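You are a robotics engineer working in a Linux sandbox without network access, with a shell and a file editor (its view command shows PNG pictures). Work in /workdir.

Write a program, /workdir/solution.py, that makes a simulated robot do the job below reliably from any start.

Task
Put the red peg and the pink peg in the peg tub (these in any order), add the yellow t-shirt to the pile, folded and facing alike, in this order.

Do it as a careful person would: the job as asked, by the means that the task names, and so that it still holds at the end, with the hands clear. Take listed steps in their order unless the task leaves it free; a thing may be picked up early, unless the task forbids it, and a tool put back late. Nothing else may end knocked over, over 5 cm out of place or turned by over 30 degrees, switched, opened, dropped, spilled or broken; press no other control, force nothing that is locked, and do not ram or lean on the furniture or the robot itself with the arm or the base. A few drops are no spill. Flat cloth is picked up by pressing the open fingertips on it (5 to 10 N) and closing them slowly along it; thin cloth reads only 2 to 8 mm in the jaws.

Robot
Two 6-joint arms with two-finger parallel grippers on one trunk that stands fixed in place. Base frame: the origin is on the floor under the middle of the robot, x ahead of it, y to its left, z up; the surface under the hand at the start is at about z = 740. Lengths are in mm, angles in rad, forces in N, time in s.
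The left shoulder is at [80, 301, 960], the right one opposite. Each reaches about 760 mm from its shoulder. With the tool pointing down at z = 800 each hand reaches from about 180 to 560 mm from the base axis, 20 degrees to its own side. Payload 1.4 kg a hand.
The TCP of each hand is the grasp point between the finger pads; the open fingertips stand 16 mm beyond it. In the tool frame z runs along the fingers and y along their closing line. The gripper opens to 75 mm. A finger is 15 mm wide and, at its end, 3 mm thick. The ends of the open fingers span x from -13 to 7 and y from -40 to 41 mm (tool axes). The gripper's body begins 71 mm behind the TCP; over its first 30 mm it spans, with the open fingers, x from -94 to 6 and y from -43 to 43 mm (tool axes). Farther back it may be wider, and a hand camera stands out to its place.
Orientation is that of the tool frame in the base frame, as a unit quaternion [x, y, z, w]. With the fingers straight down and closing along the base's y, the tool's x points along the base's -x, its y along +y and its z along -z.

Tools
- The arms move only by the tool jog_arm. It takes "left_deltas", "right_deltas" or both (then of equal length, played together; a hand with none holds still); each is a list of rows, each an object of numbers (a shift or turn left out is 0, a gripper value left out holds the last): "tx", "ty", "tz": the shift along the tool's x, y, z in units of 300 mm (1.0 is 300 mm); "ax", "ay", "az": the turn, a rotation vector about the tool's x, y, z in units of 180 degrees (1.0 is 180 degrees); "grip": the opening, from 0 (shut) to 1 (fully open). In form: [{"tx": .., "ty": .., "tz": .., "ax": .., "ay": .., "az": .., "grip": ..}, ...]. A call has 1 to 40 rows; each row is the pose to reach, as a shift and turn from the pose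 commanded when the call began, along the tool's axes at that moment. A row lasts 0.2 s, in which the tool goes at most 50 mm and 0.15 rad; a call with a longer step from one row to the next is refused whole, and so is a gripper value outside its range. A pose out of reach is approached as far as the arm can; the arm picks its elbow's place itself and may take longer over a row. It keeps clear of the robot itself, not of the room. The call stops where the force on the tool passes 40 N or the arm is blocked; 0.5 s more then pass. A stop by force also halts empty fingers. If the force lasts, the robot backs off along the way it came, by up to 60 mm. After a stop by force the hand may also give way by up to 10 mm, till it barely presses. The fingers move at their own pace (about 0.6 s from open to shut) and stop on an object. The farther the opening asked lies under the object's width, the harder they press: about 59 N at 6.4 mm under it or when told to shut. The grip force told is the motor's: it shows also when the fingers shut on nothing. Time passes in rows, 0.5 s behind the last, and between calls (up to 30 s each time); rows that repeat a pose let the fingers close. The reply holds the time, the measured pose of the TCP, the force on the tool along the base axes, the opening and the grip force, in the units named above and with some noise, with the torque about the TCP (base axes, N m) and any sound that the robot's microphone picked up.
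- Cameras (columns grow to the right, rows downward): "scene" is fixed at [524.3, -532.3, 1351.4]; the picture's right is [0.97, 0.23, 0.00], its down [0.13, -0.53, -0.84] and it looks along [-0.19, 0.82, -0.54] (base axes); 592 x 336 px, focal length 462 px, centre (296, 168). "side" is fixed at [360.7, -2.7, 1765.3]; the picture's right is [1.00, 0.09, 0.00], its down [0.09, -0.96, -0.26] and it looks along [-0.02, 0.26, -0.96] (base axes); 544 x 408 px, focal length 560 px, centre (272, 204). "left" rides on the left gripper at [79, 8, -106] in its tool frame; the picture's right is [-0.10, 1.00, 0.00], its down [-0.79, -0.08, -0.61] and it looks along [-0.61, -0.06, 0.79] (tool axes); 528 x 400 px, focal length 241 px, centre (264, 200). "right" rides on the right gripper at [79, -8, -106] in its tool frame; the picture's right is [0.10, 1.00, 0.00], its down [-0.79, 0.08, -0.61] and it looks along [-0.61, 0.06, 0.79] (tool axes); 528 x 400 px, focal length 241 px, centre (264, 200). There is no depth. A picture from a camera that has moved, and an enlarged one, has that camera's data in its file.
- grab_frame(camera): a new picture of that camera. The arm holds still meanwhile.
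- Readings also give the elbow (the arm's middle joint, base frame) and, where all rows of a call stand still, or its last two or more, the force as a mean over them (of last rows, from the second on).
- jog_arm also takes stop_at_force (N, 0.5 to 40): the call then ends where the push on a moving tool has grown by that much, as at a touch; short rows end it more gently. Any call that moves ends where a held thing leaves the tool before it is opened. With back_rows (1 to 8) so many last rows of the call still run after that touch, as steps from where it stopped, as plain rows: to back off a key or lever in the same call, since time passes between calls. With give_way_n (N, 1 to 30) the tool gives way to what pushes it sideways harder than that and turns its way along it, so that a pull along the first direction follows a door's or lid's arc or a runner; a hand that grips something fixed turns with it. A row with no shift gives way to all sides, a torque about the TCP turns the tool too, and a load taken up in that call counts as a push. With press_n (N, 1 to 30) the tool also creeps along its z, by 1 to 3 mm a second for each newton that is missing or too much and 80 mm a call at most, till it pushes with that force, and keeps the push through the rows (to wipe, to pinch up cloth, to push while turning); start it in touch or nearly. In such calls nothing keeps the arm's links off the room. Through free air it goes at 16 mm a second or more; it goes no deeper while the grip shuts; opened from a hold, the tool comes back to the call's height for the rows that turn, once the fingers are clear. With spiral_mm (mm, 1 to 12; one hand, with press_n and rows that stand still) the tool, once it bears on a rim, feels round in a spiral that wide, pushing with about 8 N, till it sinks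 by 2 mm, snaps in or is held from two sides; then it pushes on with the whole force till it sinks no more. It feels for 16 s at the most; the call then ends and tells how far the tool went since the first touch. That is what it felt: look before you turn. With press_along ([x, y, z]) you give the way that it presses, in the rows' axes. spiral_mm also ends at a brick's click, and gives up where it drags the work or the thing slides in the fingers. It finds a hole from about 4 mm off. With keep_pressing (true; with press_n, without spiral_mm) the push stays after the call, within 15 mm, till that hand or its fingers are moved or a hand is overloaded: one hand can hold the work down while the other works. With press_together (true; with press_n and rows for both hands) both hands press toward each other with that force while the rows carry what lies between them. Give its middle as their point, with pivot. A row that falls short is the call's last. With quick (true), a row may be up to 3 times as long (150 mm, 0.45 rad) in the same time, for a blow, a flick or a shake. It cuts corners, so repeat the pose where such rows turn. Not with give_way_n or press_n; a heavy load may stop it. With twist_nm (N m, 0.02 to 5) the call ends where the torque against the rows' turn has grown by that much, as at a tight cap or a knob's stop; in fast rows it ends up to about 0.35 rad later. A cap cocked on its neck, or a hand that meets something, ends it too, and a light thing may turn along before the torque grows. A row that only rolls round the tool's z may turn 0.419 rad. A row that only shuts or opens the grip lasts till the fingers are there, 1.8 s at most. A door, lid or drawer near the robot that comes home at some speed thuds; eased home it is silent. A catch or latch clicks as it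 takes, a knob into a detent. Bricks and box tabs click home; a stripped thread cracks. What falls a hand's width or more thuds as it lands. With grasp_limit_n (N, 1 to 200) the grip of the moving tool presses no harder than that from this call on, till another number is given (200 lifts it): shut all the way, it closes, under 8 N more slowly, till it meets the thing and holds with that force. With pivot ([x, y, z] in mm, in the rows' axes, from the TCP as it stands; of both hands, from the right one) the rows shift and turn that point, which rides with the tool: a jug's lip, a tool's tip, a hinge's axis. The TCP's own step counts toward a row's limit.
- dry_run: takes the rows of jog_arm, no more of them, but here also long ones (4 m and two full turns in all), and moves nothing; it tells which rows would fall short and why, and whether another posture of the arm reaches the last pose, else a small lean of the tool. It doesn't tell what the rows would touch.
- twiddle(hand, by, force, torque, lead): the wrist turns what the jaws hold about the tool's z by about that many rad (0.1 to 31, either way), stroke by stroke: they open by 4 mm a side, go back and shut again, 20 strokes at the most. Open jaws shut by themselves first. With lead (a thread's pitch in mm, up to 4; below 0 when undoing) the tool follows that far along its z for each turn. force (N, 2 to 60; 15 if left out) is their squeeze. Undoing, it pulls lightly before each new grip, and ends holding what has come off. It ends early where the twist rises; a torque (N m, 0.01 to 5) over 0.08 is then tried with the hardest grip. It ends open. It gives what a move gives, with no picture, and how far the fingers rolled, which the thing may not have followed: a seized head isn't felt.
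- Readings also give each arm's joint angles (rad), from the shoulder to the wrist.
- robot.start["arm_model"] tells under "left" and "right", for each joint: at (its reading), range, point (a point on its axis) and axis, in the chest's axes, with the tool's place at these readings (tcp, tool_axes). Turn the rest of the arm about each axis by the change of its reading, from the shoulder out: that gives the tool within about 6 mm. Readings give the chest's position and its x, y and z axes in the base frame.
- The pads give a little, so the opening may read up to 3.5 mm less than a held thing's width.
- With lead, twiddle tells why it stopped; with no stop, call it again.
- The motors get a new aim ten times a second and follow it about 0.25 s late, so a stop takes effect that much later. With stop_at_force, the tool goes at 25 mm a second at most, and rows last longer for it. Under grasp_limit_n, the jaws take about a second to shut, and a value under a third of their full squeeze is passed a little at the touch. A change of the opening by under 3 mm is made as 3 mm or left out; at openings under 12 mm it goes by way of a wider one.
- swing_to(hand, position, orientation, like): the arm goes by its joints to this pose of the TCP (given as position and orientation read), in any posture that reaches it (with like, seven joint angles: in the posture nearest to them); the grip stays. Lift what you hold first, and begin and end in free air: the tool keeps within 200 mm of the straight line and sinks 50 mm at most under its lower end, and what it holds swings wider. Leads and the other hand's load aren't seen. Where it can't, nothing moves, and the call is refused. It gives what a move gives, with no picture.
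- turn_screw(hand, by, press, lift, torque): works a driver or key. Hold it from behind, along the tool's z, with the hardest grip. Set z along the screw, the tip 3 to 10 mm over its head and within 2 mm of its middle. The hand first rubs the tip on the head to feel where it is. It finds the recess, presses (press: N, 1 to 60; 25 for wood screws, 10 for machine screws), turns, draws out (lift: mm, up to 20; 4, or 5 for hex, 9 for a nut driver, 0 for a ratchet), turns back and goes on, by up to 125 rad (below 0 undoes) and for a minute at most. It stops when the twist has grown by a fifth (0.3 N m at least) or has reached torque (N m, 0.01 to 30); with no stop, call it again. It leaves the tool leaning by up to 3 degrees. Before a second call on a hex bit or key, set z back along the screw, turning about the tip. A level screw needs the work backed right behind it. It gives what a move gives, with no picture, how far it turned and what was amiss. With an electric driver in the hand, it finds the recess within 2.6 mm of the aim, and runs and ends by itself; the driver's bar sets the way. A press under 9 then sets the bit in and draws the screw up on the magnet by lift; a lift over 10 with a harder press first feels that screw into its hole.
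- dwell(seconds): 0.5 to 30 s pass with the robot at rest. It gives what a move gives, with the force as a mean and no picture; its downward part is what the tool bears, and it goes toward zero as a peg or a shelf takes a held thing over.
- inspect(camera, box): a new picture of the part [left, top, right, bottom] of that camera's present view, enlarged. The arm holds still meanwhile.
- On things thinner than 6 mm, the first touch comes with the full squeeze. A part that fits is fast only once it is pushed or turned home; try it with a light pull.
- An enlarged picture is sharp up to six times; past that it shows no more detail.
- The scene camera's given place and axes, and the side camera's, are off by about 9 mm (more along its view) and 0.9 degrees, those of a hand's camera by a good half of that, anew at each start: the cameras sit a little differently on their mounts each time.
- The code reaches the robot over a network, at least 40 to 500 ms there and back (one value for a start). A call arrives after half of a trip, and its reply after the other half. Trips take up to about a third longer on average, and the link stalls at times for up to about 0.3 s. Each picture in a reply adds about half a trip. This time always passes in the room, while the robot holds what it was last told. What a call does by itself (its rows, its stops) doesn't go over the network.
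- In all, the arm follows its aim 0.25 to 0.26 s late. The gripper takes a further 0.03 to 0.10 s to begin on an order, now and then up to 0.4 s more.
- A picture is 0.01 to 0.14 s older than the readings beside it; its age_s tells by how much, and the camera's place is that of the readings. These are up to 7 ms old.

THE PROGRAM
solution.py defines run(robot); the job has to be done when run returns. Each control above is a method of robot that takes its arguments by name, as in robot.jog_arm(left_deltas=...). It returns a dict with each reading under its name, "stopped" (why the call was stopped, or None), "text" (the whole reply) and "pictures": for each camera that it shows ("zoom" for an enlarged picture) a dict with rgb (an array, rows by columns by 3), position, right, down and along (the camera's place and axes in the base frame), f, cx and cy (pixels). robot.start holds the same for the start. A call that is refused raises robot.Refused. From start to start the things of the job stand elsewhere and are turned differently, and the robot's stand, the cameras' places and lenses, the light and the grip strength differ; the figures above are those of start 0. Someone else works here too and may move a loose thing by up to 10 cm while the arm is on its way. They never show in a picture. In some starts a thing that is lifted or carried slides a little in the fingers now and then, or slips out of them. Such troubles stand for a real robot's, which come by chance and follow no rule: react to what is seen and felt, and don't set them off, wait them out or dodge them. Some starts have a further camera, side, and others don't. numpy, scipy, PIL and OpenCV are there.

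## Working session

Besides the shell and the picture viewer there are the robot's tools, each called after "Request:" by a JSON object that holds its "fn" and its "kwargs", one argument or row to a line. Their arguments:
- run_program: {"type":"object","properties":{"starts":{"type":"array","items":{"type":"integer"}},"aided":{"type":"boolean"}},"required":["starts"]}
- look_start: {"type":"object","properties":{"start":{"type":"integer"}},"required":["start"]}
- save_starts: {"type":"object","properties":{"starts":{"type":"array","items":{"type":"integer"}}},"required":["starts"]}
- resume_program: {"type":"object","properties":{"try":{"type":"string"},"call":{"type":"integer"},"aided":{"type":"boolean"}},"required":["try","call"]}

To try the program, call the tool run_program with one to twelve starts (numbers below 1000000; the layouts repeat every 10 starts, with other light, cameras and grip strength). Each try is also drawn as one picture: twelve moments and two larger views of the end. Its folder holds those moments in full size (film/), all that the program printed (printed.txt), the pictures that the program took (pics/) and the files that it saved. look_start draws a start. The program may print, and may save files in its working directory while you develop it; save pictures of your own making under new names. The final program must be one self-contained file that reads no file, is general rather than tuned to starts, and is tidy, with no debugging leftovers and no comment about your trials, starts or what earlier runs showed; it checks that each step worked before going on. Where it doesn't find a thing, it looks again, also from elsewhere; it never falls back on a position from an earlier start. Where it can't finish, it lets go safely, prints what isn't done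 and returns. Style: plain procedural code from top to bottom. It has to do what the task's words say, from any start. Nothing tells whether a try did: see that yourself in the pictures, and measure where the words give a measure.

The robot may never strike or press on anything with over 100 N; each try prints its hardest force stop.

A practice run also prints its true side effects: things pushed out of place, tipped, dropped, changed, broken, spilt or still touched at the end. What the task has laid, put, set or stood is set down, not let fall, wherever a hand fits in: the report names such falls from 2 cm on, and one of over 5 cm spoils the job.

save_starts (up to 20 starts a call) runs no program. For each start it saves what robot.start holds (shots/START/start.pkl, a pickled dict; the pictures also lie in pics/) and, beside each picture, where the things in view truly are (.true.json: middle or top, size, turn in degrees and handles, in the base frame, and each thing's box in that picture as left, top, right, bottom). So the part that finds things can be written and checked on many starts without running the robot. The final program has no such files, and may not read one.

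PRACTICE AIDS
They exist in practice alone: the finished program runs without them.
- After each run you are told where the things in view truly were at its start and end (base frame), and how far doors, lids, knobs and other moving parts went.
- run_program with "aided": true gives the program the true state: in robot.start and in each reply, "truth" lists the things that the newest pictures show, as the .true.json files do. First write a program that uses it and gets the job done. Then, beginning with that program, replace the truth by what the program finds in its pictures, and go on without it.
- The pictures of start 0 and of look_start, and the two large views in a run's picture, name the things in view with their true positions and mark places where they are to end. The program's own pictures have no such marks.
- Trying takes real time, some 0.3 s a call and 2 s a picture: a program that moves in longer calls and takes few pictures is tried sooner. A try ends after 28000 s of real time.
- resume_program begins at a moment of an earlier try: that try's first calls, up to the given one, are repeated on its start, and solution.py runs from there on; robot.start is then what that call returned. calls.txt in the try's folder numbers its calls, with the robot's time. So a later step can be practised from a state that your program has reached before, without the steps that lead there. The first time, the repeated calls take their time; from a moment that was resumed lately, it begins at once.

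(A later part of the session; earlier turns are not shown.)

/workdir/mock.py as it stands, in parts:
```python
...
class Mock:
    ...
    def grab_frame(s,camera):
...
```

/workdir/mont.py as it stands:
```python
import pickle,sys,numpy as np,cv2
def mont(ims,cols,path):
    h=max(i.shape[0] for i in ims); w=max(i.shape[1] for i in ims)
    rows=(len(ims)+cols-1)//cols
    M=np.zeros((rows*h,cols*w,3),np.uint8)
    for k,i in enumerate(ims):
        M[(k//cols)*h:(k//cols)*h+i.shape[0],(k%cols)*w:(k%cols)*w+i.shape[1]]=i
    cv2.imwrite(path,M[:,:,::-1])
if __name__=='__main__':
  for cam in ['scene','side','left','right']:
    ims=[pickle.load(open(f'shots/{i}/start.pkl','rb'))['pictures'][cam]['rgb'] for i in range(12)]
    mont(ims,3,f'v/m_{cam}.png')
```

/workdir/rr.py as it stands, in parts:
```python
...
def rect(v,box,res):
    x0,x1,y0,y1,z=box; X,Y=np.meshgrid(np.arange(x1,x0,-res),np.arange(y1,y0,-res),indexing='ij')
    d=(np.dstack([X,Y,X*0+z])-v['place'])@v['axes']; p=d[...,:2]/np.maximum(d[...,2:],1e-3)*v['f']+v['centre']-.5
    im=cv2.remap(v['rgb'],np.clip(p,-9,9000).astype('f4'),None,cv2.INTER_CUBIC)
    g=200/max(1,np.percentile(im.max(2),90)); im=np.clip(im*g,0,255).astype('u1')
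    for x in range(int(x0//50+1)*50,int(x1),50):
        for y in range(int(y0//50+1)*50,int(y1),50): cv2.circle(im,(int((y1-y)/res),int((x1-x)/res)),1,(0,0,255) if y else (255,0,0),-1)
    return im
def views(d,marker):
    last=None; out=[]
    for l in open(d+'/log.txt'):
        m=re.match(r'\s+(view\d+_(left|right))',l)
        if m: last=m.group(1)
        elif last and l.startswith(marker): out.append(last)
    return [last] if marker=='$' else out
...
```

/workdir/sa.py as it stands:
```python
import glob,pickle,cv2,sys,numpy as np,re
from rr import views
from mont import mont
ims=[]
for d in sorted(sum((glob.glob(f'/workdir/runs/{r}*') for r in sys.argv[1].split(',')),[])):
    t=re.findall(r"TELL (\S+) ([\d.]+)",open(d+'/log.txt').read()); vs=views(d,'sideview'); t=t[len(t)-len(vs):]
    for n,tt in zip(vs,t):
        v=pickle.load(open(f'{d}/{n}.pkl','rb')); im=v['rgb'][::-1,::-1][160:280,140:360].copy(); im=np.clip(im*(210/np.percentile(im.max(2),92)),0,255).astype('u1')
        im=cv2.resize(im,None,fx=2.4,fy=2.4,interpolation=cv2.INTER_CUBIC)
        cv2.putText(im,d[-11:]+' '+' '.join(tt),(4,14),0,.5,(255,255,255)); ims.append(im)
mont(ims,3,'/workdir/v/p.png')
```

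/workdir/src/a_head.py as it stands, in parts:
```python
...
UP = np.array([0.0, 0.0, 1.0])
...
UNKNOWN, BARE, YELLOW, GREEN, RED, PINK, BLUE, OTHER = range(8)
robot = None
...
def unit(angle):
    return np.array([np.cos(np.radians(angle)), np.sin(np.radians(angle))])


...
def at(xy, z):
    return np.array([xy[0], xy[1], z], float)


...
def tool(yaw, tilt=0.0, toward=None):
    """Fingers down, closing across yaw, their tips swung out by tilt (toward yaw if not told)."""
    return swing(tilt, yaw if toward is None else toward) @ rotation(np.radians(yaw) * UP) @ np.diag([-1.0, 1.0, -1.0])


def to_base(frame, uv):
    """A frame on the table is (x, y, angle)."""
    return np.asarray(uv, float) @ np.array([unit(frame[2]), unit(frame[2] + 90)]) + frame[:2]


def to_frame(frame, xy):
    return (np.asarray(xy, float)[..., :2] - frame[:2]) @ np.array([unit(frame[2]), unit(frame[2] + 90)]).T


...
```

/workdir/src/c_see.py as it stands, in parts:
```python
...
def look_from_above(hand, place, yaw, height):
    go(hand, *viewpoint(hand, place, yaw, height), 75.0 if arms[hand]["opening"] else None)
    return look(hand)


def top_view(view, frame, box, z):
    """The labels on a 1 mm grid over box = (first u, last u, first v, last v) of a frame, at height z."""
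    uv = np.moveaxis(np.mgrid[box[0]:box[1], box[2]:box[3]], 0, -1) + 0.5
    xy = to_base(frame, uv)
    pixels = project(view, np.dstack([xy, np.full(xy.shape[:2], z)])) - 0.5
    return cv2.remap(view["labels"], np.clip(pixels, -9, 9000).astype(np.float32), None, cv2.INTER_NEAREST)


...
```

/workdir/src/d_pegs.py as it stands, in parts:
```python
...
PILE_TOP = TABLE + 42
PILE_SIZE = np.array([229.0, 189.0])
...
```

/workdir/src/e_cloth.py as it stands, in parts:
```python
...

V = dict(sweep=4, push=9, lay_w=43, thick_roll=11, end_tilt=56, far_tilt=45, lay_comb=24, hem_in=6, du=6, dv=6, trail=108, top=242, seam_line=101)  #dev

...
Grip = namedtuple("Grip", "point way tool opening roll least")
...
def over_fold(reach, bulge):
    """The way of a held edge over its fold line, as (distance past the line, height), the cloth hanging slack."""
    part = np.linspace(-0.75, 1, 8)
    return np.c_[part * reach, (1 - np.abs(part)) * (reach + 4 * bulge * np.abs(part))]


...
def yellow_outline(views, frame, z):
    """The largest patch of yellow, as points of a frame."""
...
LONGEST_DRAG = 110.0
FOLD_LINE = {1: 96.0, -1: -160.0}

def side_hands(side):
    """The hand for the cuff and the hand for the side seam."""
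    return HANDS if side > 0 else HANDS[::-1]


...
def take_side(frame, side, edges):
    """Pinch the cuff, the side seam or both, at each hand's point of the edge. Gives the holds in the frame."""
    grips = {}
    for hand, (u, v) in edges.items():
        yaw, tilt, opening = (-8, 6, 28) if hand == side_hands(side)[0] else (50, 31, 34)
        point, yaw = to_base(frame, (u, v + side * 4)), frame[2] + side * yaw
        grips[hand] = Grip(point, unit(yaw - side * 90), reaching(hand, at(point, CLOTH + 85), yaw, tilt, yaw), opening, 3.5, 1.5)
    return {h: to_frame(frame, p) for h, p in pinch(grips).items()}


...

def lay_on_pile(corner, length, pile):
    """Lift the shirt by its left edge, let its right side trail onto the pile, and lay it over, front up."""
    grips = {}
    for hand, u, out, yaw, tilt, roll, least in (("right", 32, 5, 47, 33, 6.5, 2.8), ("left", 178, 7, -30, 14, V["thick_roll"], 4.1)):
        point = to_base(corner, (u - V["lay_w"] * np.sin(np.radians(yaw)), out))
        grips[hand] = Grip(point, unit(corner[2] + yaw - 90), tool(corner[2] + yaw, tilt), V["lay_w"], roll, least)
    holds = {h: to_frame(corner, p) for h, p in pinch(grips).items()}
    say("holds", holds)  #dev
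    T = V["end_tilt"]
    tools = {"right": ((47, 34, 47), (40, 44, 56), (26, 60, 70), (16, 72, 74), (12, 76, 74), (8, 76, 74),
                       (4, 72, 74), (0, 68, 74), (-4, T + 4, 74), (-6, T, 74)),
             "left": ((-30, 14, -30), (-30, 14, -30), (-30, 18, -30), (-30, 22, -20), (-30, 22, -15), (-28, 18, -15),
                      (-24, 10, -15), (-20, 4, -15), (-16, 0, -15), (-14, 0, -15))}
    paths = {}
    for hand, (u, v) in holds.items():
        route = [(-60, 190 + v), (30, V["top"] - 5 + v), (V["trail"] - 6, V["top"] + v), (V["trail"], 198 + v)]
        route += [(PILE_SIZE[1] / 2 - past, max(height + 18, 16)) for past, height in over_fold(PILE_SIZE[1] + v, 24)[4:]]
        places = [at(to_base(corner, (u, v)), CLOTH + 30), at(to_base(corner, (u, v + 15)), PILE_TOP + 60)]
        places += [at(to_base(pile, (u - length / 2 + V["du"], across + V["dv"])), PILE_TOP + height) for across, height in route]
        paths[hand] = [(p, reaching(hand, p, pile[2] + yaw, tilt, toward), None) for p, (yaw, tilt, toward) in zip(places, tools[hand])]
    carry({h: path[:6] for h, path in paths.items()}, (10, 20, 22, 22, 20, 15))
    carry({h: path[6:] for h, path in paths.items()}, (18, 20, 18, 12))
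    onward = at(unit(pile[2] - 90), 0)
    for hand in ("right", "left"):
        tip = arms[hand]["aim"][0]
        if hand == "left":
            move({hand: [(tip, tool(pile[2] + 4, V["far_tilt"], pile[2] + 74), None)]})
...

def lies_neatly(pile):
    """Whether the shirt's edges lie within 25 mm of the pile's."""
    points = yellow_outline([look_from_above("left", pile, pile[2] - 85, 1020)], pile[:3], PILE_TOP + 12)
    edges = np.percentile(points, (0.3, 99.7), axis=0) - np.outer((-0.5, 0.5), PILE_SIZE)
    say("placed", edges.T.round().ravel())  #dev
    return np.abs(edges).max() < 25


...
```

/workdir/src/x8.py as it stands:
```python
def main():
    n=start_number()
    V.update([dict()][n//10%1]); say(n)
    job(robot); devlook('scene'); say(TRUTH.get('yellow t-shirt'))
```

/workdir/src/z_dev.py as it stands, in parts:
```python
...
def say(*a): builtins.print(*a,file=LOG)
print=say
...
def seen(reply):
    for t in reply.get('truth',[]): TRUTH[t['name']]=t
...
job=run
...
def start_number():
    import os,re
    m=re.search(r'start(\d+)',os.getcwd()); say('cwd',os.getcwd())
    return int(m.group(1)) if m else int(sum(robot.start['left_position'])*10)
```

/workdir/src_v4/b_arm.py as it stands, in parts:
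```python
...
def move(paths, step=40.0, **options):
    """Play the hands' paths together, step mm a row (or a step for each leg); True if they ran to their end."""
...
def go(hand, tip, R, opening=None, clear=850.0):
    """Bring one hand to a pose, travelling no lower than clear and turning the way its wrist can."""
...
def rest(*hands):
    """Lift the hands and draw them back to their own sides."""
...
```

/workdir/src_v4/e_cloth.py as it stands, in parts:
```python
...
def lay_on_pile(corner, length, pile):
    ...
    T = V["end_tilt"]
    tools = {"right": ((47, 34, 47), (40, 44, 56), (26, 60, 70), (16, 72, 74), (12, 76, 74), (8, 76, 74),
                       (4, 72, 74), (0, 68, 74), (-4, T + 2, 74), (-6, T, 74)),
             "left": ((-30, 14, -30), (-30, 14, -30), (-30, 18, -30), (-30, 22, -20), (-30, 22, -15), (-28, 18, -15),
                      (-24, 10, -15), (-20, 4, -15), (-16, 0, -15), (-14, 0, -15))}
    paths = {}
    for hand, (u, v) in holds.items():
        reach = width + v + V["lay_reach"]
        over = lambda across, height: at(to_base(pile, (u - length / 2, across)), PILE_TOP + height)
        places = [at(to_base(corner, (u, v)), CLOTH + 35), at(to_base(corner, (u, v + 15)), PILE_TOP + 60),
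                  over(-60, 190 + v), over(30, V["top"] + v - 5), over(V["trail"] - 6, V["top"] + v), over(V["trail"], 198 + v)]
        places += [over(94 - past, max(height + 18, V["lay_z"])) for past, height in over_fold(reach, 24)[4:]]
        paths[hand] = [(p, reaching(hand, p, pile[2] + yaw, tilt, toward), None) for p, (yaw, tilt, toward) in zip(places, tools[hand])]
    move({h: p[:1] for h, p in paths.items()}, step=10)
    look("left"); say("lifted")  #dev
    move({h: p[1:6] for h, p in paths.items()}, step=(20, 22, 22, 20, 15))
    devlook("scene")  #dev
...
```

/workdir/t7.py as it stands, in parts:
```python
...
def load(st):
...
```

```bash
cd /workdir; cut -c1-220 runs/030_start40/log.txt | grep -v "rest:"; python3 sa.py 030; cp v/p.png v/p1.png; grep "^pile" /tmp/l >> runs/030_start40/log.txt; python3 rr.py 2 0.7 -170,170,-170,170,795 027_start40,030 placed; python3 -c "
import cv2,numpy as np
a=cv2.imread('v/p.png');b=cv2.imread('v/p1.png');w=max(a.shape[1],b.shape[1])
cv2.imwrite('v/p.png',np.vstack([np.pad(i,((0,0),(0,w-i.shape[1]),(0,0))) for i in (a,b)]))"
```

```text
calibration [1.1 0.8 1.1 1.2 1.  0.6 1.5 0.7 1.2 1.2 2.1 0.2] [251.6  49.4  -1. ] [ 0.9 -1.2  1.1 -1.3  0.1 -2.4] [-1.1 -0.3  0.3  1.6 -0.8  1.6]
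  go:351 t=377.4 r=10 |r [332 196 842] e[  1 -10 -18] F[-6 -7  4] w0.0 
  pats:1316 t=378.7 r=16 |r [334 199 820] e[  3  -7 -12] F[-1 -2  3] w0.0 
  settle:335 t=379.6 r=23 |r [335 199 822] e[  4  -7 -10] F[ 2  2 -6] w0.0 
  settle:335 t=380.4 r=30 |r [336 200 825] e[ 5 -6 -7] F[ 3  2 -5] w0.0 
  pats:1317 t=382.7 r=52 |r [334 204 789] e[ 3 -2 -1] F[-6 -7 13] w0.0 
  pats:1318 t=384.1 r=66 |r [335 199 839] e[ 4 -7 -6] F[ 2  2 -4] w0.0 
   (-88, -38) 820.0 [418.0, 250.0, 795.0]
  pats:1316 t=385.8 r=76 |r [380 194 813] e[  6 -12 -19] F[-6 -5  4] w0.0 
  settle:335 t=386.7 r=84 |r [382 199 821] e[  8  -7 -11] F[ 0  0 -5] w0.0 
  settle:335 t=387.6 r=88 |r [381 200 823] e[ 7 -6 -9] F[ 8  7 -6] w0.0 
  pats:1317 t=389.8 r=108 |r [378 203 788] e[ 4 -3 -2] F[-4 -8 12] w0.0 
  pats:1318 t=391.3 r=122 |r [377 197 834] e[  3  -9 -11] F[ 2  2 -4] w0.0 
   (-45, -38) 820.0 [417.0, 249.0, 794.0]
  pats:1316 t=393.1 r=130 |r [457 193 812] e[  8 -13 -20] F[-9 -6  4] w0.0 
  settle:335 t=394.0 r=137 |r [456 194 815] e[  7 -12 -17] F[-1 -2 -6] w0.0 
  settle:335 t=394.8 r=142 |r [458 196 820] e[  9 -10 -12] F[-2 -1 -4] w0.0 
  pats:1317 t=397.1 r=160 |r [456 199 786] e[ 7 -7 -4] F[-8 -8 12] w0.0 
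  pats:1318 t=398.6 r=176 |r [453 195 834] e[  4 -11 -11] F[ 5  4 -4] w0.0 
   (30, -38) 819.0 [417.0, 249.0, 794.0]
TELL iron 819.0 [417.0, 249.0, 794.0] [[334.0, 162.0, 804.0], [510.0, 147.0, 792.0], [521.0, 345.0, 796.0], [309.0, 318.0, 801.0]] [530.0, 266.0, 787.0]
  go:351 t=407.6 r=195 |r [423  21 848] e[  4  -8 -12] F[-8 -6 -1] w0.0 
  view001_right
sideview
  go:351 t=416.4 r=210 |l [ 372  295 1020] e[-2  1  0] F[-6  3 -6] w75.2 
  view002_left
placed [ 6. -4. -5. -5.]
2
```

View /workdir/v/p.png

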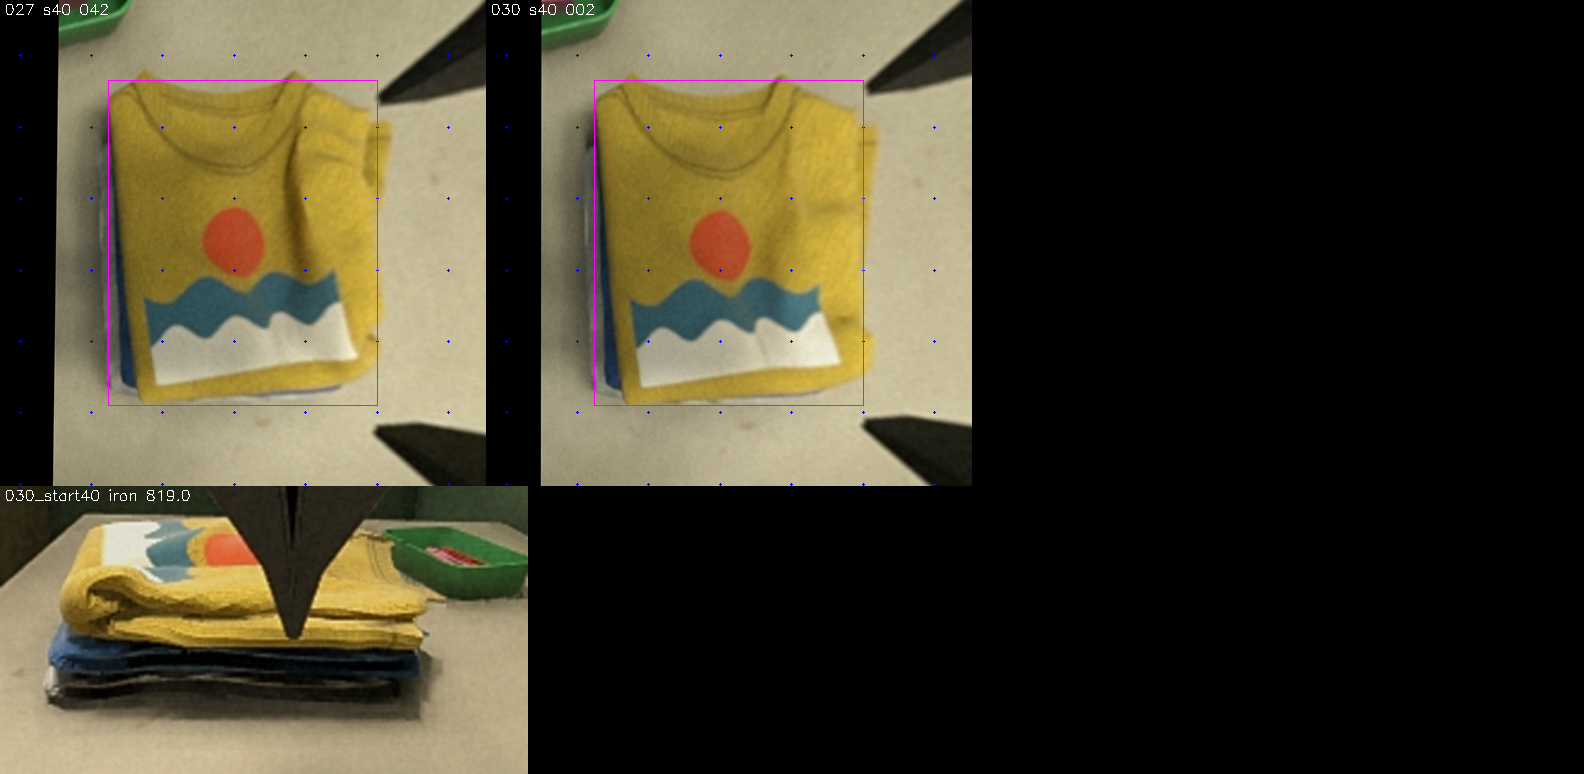

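```bash
cd /workdir && grep -A1 -h "^bundle" runs/024_start*/log.txt | grep truth | awk '{print $NF}' | tr '\n' ' '; echo; grep -h "top_z" runs/024*/log.txt | grep -o "'top_z': [0-9.]*" | awk '{print $2}' | tr '\n' ' '; python3 - <<'EOF'
import sys,os
sys.argv=['x']
import rr,glob,pickle,cv2
from mont import mont
ims=[]
for d in sorted(glob.glob('runs/027*')):
    n=rr.views(d,'bundle')[0]; v=pickle.load(open(f'{d}/{n}.pkl','rb')); im=rr.rect(v,(280,580,-170,170,752),1.0); cv2.putText(im,d[-7:],(4,14),0,.5,(255,255,255)); ims.append(im)
mont(ims,5,'v/p.png')
EOF
```

```text
(no output)
```

View /workdir/v/p.png

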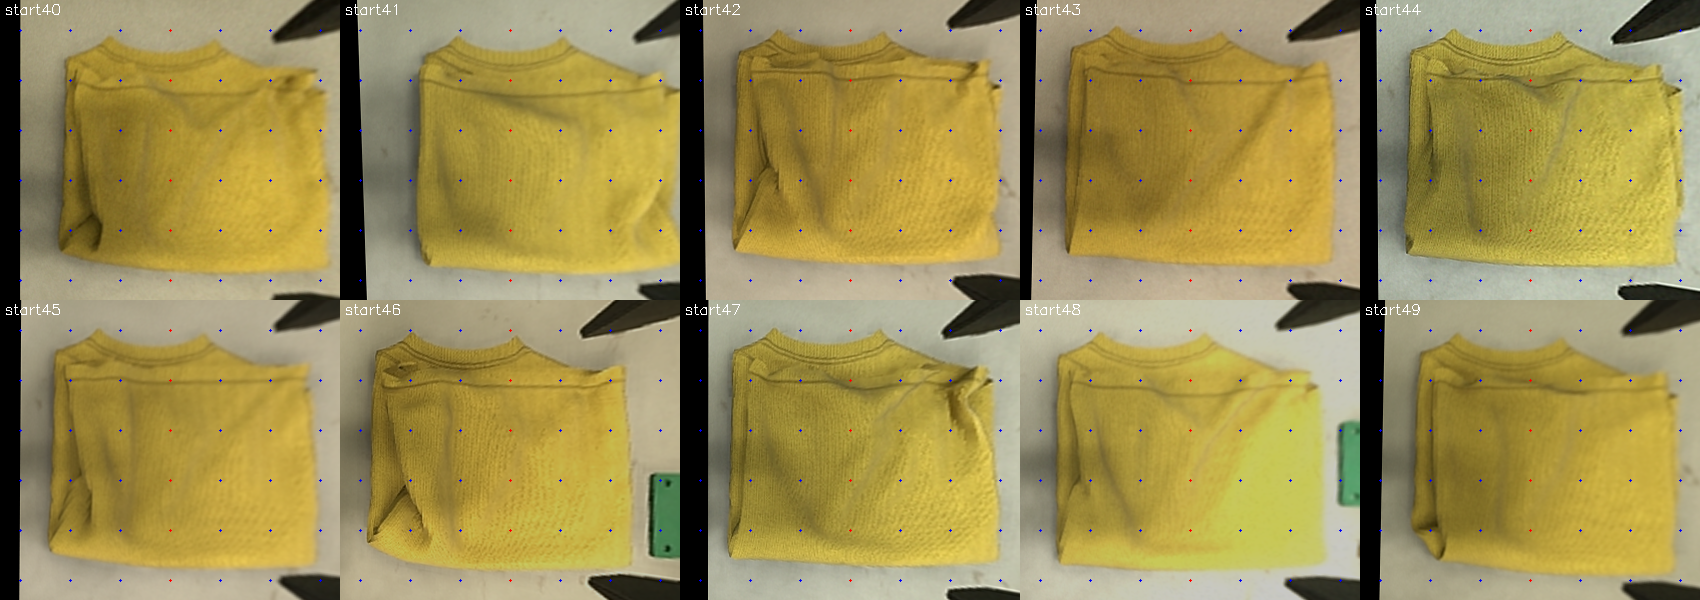

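```bash
cd /workdir && for d in runs/027_start4*; do echo $d; grep -m1 -A8 "^flat" $d/log.txt | grep -E "press_down:850|pinch:881|MISSED|holds \[" | cut -c1-170 | head -3; done; grep -B6 -A12 MISSED runs/027_start46/log.txt | cut -c1-170;  grep -B4 -A8 MISSED runs/027_start49/log.txt | cut -c1-170
```

```text
runs/027_start40
  press_down:850 t=160.1 r=244 |r [ 579 -210  738] e[-3 -2 -4] F[-3  0  9] w28.4 |l [ 295 -111  745] e[0 0 3] F[-1  2 13] w33.6 
  pinch:881 t=162.0 r=302 |r [ 578 -195  738] e[-2 -2  3] F[-6 -3  9] w2.4 |l [ 310 -102  745] e[ 2 -2  2] F[ 0 -4  6] w0.0 
MISSED ['left'] [0.0, 2.4]
runs/027_start41
  press_down:850 t=151.4 r=228 |r [ 531 -157  737] e[-3 -2 -5] F[-2  0  7] w28.4 |l [295 -59 743] e[-1  2  1] F[-2  4 13] w33.9 
  pinch:881 t=153.3 r=263 |r [ 530 -142  737] e[-3 -1  2] F[-14  -5   8] w2.2 |l [310 -53 743] e[ 1 -2  2] F[-1 -3 10] w2.0 
holds [2.0, 2.2]
runs/027_start42
  press_down:850 t=154.1 r=256 |r [ 573 -199  737] e[-3 -1 -5] F[ 3  0 10] w27.7 |l [ 295 -108  745] e[-3 -2  3] F[-1  3 12] w33.8 
  pinch:881 t=155.9 r=296 |r [ 572 -183  737] e[-3  1  2] F[-3 -2  9] w2.7 |l [ 310 -100  745] e[-1 -4  2] F[ 0 -5  7] w0.8 
MISSED ['left'] [0.8, 2.7]
runs/027_start43
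  press_down:850 t=141.6 r=226 |r [ 577 -149  737] e[-1 -1 -5] F[-2 -1 10] w27.5 |l [298 -55 742] e[0 1 0] F[ 0  0 12] w34.2 
  pinch:881 t=144.2 r=285 |r [ 577 -133  737] e[1 1 2] F[-14  -6   8] w2.6 |l [312 -50 742] e[ 1 -5  2] F[-3  0  8] w1.6 
holds [1.6, 2.6]
runs/027_start44
  press_down:850 t=155.2 r=240 |r [ 600 -141  737] e[-1 -2 -5] F[2 1 9] w28.4 |l [304 -58 748] e[ 2 -5  6] F[ 0  2 12] w33.4 
  pinch:881 t=157.2 r=293 |r [ 602 -125  738] e[3 1 3] F[-13  -6   8] w1.8 |l [314 -46 747] e[-1 -4  2] F[ 1 -6  2] w0.8 
MISSED ['left'] [0.8, 1.8]
runs/027_start45
  press_down:850 t=144.9 r=234 |r [ 585 -149  738] e[ 0 -2 -4] F[ 7  2 10] w27.6 |l [299 -58 745] e[ 0 -1  3] F[ 0  1 13] w34.4 
  pinch:881 t=146.7 r=279 |r [ 586 -131  738] e[2 2 3] F[-14  -5   8] w2.5 |l [312 -47 745] e[ 1 -2  2] F[ 0 -4  6] w0.0 
MISSED ['left'] [0.0, 2.5]
runs/027_start46
  press_down:850 t=189.4 r=281 |r [ 530 -101  737] e[-2 -1 -5] F[2 1 8] w28.1 |l [295  -5 743] e[-1  1  1] F[ 1  1 10] w34.0 
  pinch:881 t=191.6 r=328 |r [529 -85 738] e[-2  2  3] F[-12  -7   7] w2.6 |l [309   4 742] e[-1  0  1] F[-1 -1  8] w1.9 
holds [1.9, 2.6]
runs/027_start47
  press_down:850 t=144.2 r=235 |r [ 576 -154  738] e[-2  0 -4] F[-4  0  9] w28.0 |l [295 -59 745] e[-1  1  3] F[ 0  0 14] w33.9 
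  pinch:881 t=145.9 r=275 |r [ 578 -138  740] e[2 3 3] F[-9 -3  8] w2.0 |l [310 -49 746] e[1 1 2] F[-1 -4  7] w2.2 
holds [2.2, 2.0]
runs/027_start48
  press_down:850 t=158.0 r=257 |r [ 586 -108  739] e[ 0 -2 -3] F[ 7  3 11] w27.8 |l [294 -11 743] e[-2 -1  1] F[ 0  2 16] w34.1 
  pinch:881 t=159.8 r=306 |r [588 -90 740] e[3 1 3] F[-15  -7   7] w2.4 |l [313  -5 743] e[ 3 -5  2] F[-3 -1  9] w2.9 
holds [2.9, 2.4]
runs/027_start49
  press_down:850 t=172.8 r=288 |r [ 589 -206  739] e[-1 -2 -3] F[2 1 9] w28.4 |l [ 299 -109  744] e[1 2 2] F[ 1 -1 12] w33.2 
  pinch:881 t=174.9 r=342 |r [ 587 -192  740] e[ 0 -2  2] F[-11  -4   9] w2.2 |l [ 311 -103  744] e[ 1 -3  2] F[ 0 -4  7] w2.4 
holds [2.4, 2.2]
  rest:367 t=224.7 r=453 |l [273 362 933] e[3 2 3] F[5 1 2] w74.7 
flat [250.  55.   0.] [248.6  43.7   0.7] 0.9933333333333333 1.0
  pinch:876 t=228.8 r=458 |r [ 588 -200  826] e[ 0  2 -1] F[-18  -4  -2] w27.8 |l [ 299 -117  827] e[-2 -2  0] F[-4  8  1] w34.0 
  press_down:848 t=230.8 r=462 |r [ 586 -201  758] e[-2  0 -2] F[1 2 4] w27.8 |l [ 300 -114  760] e[-1  1  0] F[ 0 -1  4] w34.0 
  press_down:850 t=233.4 r=482 |r [ 584 -202  736] e[-4 -1 -6] F[-3 -1  8] w27.8 |l [ 300 -114  742] e[-1  1  0] F[ 2 -2 10] w34.0 
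  pinch:881 t=236.2 r=536 |r [ 584 -187  736] e[-2  1  2] F[-9 -3 10] w2.6 |l [ 316 -107  743] e[ 2 -3  3] F[ 1 -7  5] w0.0 
MISSED ['left'] [0.0, 2.6]
  pinch:887 t=238.8 r=567 |l [ 307 -121  807] e[ 6 -5 10] F[-1  0 -4] w34.0 
  view032_left
aim again left 4
  press_down:848 t=243.2 r=613 |l [ 306 -110  763] e[0 1 3] F[ 0 -2  4] w38.9 
  press_down:850 t=245.8 r=639 |l [ 306 -110  742] e[0 1 0] F[-1 -1  8] w38.9 
  pinch:881 t=248.5 r=683 |l [ 324 -101  743] e[ 4 -3  3] F[ 1 -7  4] w2.2 
holds [2.2, 2.6]
holds {'right': array([ 330.56369544, -236.10478397]), 'left': array([  70.20567019, -141.70417293])}
  drag_by_side:1002 t=250.5 r=718 |r [ 584 -190  743] e[-1  2 -1] F[-14  -2   1] w2.6 |l [325 -94 749] e[ 0  3 -1] F[-4  6  0] w2.2 
  let_go:912 t=253.0 r=756 |l [306 -72 832] e[ 3 -3  7] F[ 6 -8 -2] w24.4 
  rest:367 t=256.8 r=804 |l [272 361 933] e[2 1 3] F[-7 -2 -4] w24.4 
  carry:897 t=261.1 r=848 |r [582 -45 754] e[-4  0 -2] F[-16  -8   1] w2.6 
  press_down:848 t=328.2 r=1133 |r [333 107 759] e[ 0  0 -1] F[2 1 3] w42.9 |l [507 107 760] e[1 4 0] F[ 2 -1  4] w42.9 
  settle:335 t=329.2 r=1142 |l [506 104 759] e[ 0  1 -1] F[ 6 -1 -1] w42.9 
  press_down:850 t=331.6 r=1172 |r [336 110 745] e[2 3 3] F[-1  0 10] w42.9 |l [506 104 744] e[0 0 2] F[-2  2 11] w43.1 
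  pinch:881 t=333.6 r=1206 |r [352  99 748] e[2 7 4] F[1 8 3] w1.1 |l [496  84 748] e[ 1 -1  5] F[12  0  3] w5.7 
MISSED ['right'] [5.7, 1.1]
  pinch:887 t=336.3 r=1245 |r [339 111 800] e[5 4 3] F[-1 -1 -5] w43.1 
  view040_right
aim again right 15
  press_down:848 t=339.8 r=1289 |r [345  96 757] e[-2  1 -3] F[-1  2  4] w48.2 
  press_down:850 t=342.2 r=1323 |r [349  97 745] e[3 3 3] F[-2 -1 11] w48.2 
  pinch:881 t=344.2 r=1354 |r [367  86 747] e[3 8 4] F[0 6 6] w5.7 
holds [5.7, 5.7]
holds {'right': array([ 49.38495393, -35.36212576]), 'left': array([177.99311338, -30.02169279])}
```

```bash
cd /workdir && cp -r src src_v5 && python3 - <<'EOF'
p='src/e_cloth.py'; s=open(p).read()
s=s.replace("V = dict(sweep=4, push=9, lay_w=43, thick_roll=11, end_tilt=56, far_tilt=45, lay_comb=24, hem_in=6, du=6, dv=6, trail=108, top=242, seam_line=101)",
 "V = dict(sweep=4, push=9, lay_w=43, far_w=43, thick_roll=11, end_tilt=56, far_tilt=45, lay_comb=24, hem_in=6, du=6, dv=dict(left=0, right=11), trail=dict(left=128, right=132), top=236, low=196, seam_line=101, least=4.1)")
s=s.replace("FOLD_LINE = {1: 96.0, -1: -160.0}","FOLD_LINE = {1: 89.0, -1: -160.0}")
s=s.replace("(-8, 6, 28) if hand == side_hands(side)[0] else (50, 31, 34)","(-8, 6, 28, 3.5) if hand == side_hands(side)[0] else (50, 31, 38, 2.5)")
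s=s.replace("        yaw, tilt, opening = (-8","        yaw, tilt, opening, roll = (-8")
s=s.replace("yaw, tilt, yaw), opening, 3.5, 1.5)","yaw, tilt, yaw), opening, roll, 1.5)")
s=s.replace('''    for hand, u, out, yaw, tilt, roll, least in (("right", 32, 5, 47, 33, 6.5, 2.8), ("left", 178, 7, -30, 14, V["thick_roll"], 4.1)):
        point = to_base(corner, (u - V["lay_w"] * np.sin(np.radians(yaw)), out))
        grips[hand] = Grip(point, unit(corner[2] + yaw - 90), tool(corner[2] + yaw, tilt), V["lay_w"], roll, least)''',
'''    for hand, u, out, yaw, tilt, opening, roll, least in (("right", 32, 5, 47, 33, V["lay_w"], 6.5, 2.8),
                                                          ("left", 178, 7, -30, 14, V["far_w"], V["thick_roll"], V["least"])):
        point = to_base(corner, (u - opening * np.sin(np.radians(yaw)), out))
        grips[hand] = Grip(point, unit(corner[2] + yaw - 90), tool(corner[2] + yaw, tilt), opening, roll, least)''')
s=s.replace('''        route = [(-60, 190 + v), (30, V["top"] - 5 + v), (V["trail"] - 6, V["top"] + v), (V["trail"], 198 + v)]
        route += [(PILE_SIZE[1] / 2 - past, max(height + 18, 16)) for past, height in over_fold(PILE_SIZE[1] + v, 24)[4:]]''',
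'''        trail = V["trail"][hand]
        route = [(-60, 184 + v), (36, V["top"] - 5 + v), (trail, V["top"] + v), (trail + 4, V["low"] + v)]
        route += [(PILE_SIZE[1] / 2 + V["dv"][hand] - past, max(height + 18, 16)) for past, height in over_fold(PILE_SIZE[1] + v, 24)[4:]]''')
s=s.replace('across + V["dv"])), PILE_TOP + height)','across)), PILE_TOP + height)')
s=s.replace('''def lies_neatly(pile):
    """Whether the shirt's edges lie within 25 mm of the pile's."""
    points = yellow_outline([look_from_above("left", pile, pile[2] - 85, 1020)], pile[:3], PILE_TOP + 12)
    edges = np.percentile(points, (0.3, 99.7), axis=0) - np.outer((-0.5, 0.5), PILE_SIZE)
''','''def press_flat(pile):
    """Press down the edge that was held, with the flat side of the right hand's shut fingers."""
    R = tool(pile[2] - 4, 64, pile[2] + 80)
    places = [at(to_base(pile, (u, -42)), PILE_TOP + 8) for u in V["pats"]]
    go("right", places[0] + UP * 70, R, 0.0)
    for place in places:
        move({"right": [(place + UP * 55, R, None), (place + UP * 8, R, None)] + [(place, R, None, -UP * 12)] * 3
              + [(place + UP * 55, R, None)]}, step=(30, 10, 4, 4, 4, 20))
    move({"right": [(at(to_base(pile, (0, -200)), 880), tool(0, 25, 60), 40.0)]})
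    rest("right")


def lies_neatly(pile):
    """Whether the shirt's edges lie within 25 mm of the pile's."""
    view = look_from_above("left", pile, pile[2] - 85, 1020)
    points = np.argwhere(top_view(view, pile[:3], (-200, 200, -200, 200), PILE_TOP + 14) == YELLOW) - 199.5
    if len(points) < 10000:
        return False
    edges = np.percentile(points, (0.3, 99.7), axis=0) - np.outer((-0.5, 0.5), PILE_SIZE)
''')
s=s.replace('''        lay_on_pile(corner, length, pile)
''','''        tell("bundle")  #dev
        lay_on_pile(corner, length, pile)
        tell("laid")  #dev
        press_flat(pile)
        tell("pressed")  #dev
''')
s=s.replace("least=4.1)","least=4.1, pats=(30, -45, -88))")
open(p,'w').write(s)
p='src/z_dev.py'; s=open(p).read()
s+='''
def tell(name):
    if 'truth' not in robot.start: return
    seen(robot.grab_frame(camera='scene')); t=TRUTH['yellow t-shirt']; b=TRUTH['folded blue t-shirt']; f=np.array([*b['centre'][:2],b['yaw']+90])
    say('TELL',name,t['top_z'],'neck',to_frame(f,t['neck']).round(),'centre',to_frame(f,t['centre']).round(),'corners',to_frame(f,t['corners']).round().astype(int).tolist(),'ends',to_frame(f,t['own_corners']).round().astype(int).tolist(),t['lies_open'])
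'''
open(p,'w').write(s)
open('src/x8.py','w').write('''def main():
    n=start_number()
    V.update([dict(),dict(far_w=52,hem_in=14,thick_roll=10,pats=(-88,-45,30))][n%2]); say(n,V)
    job(robot); tell('end')
''')
EOF
./mk.sh x8.py; python3 -c "
import pickle,glob
v=pickle.load(open(sorted(glob.glob('/workdir/runs/027_start40/view*'))[-1],'rb')); print(v['truth']['folded blue t-shirt'])"; grep -n "cwd" runs/027_start40/log.txt; head -3 runs/027_start40/log.txt
```

```text
{'name': 'folded blue t-shirt', 'centre': [378.0, 446.0, 771.0], 'size': [189.0, 229.0, 21.0], 'yaw': -85.0, 'tilt': 0, 'foot_top_z': [761.0, 782.0]}
1:cwd /workdir/runs/027_start40
cwd /workdir/runs/027_start40
40
  view001_scene
```

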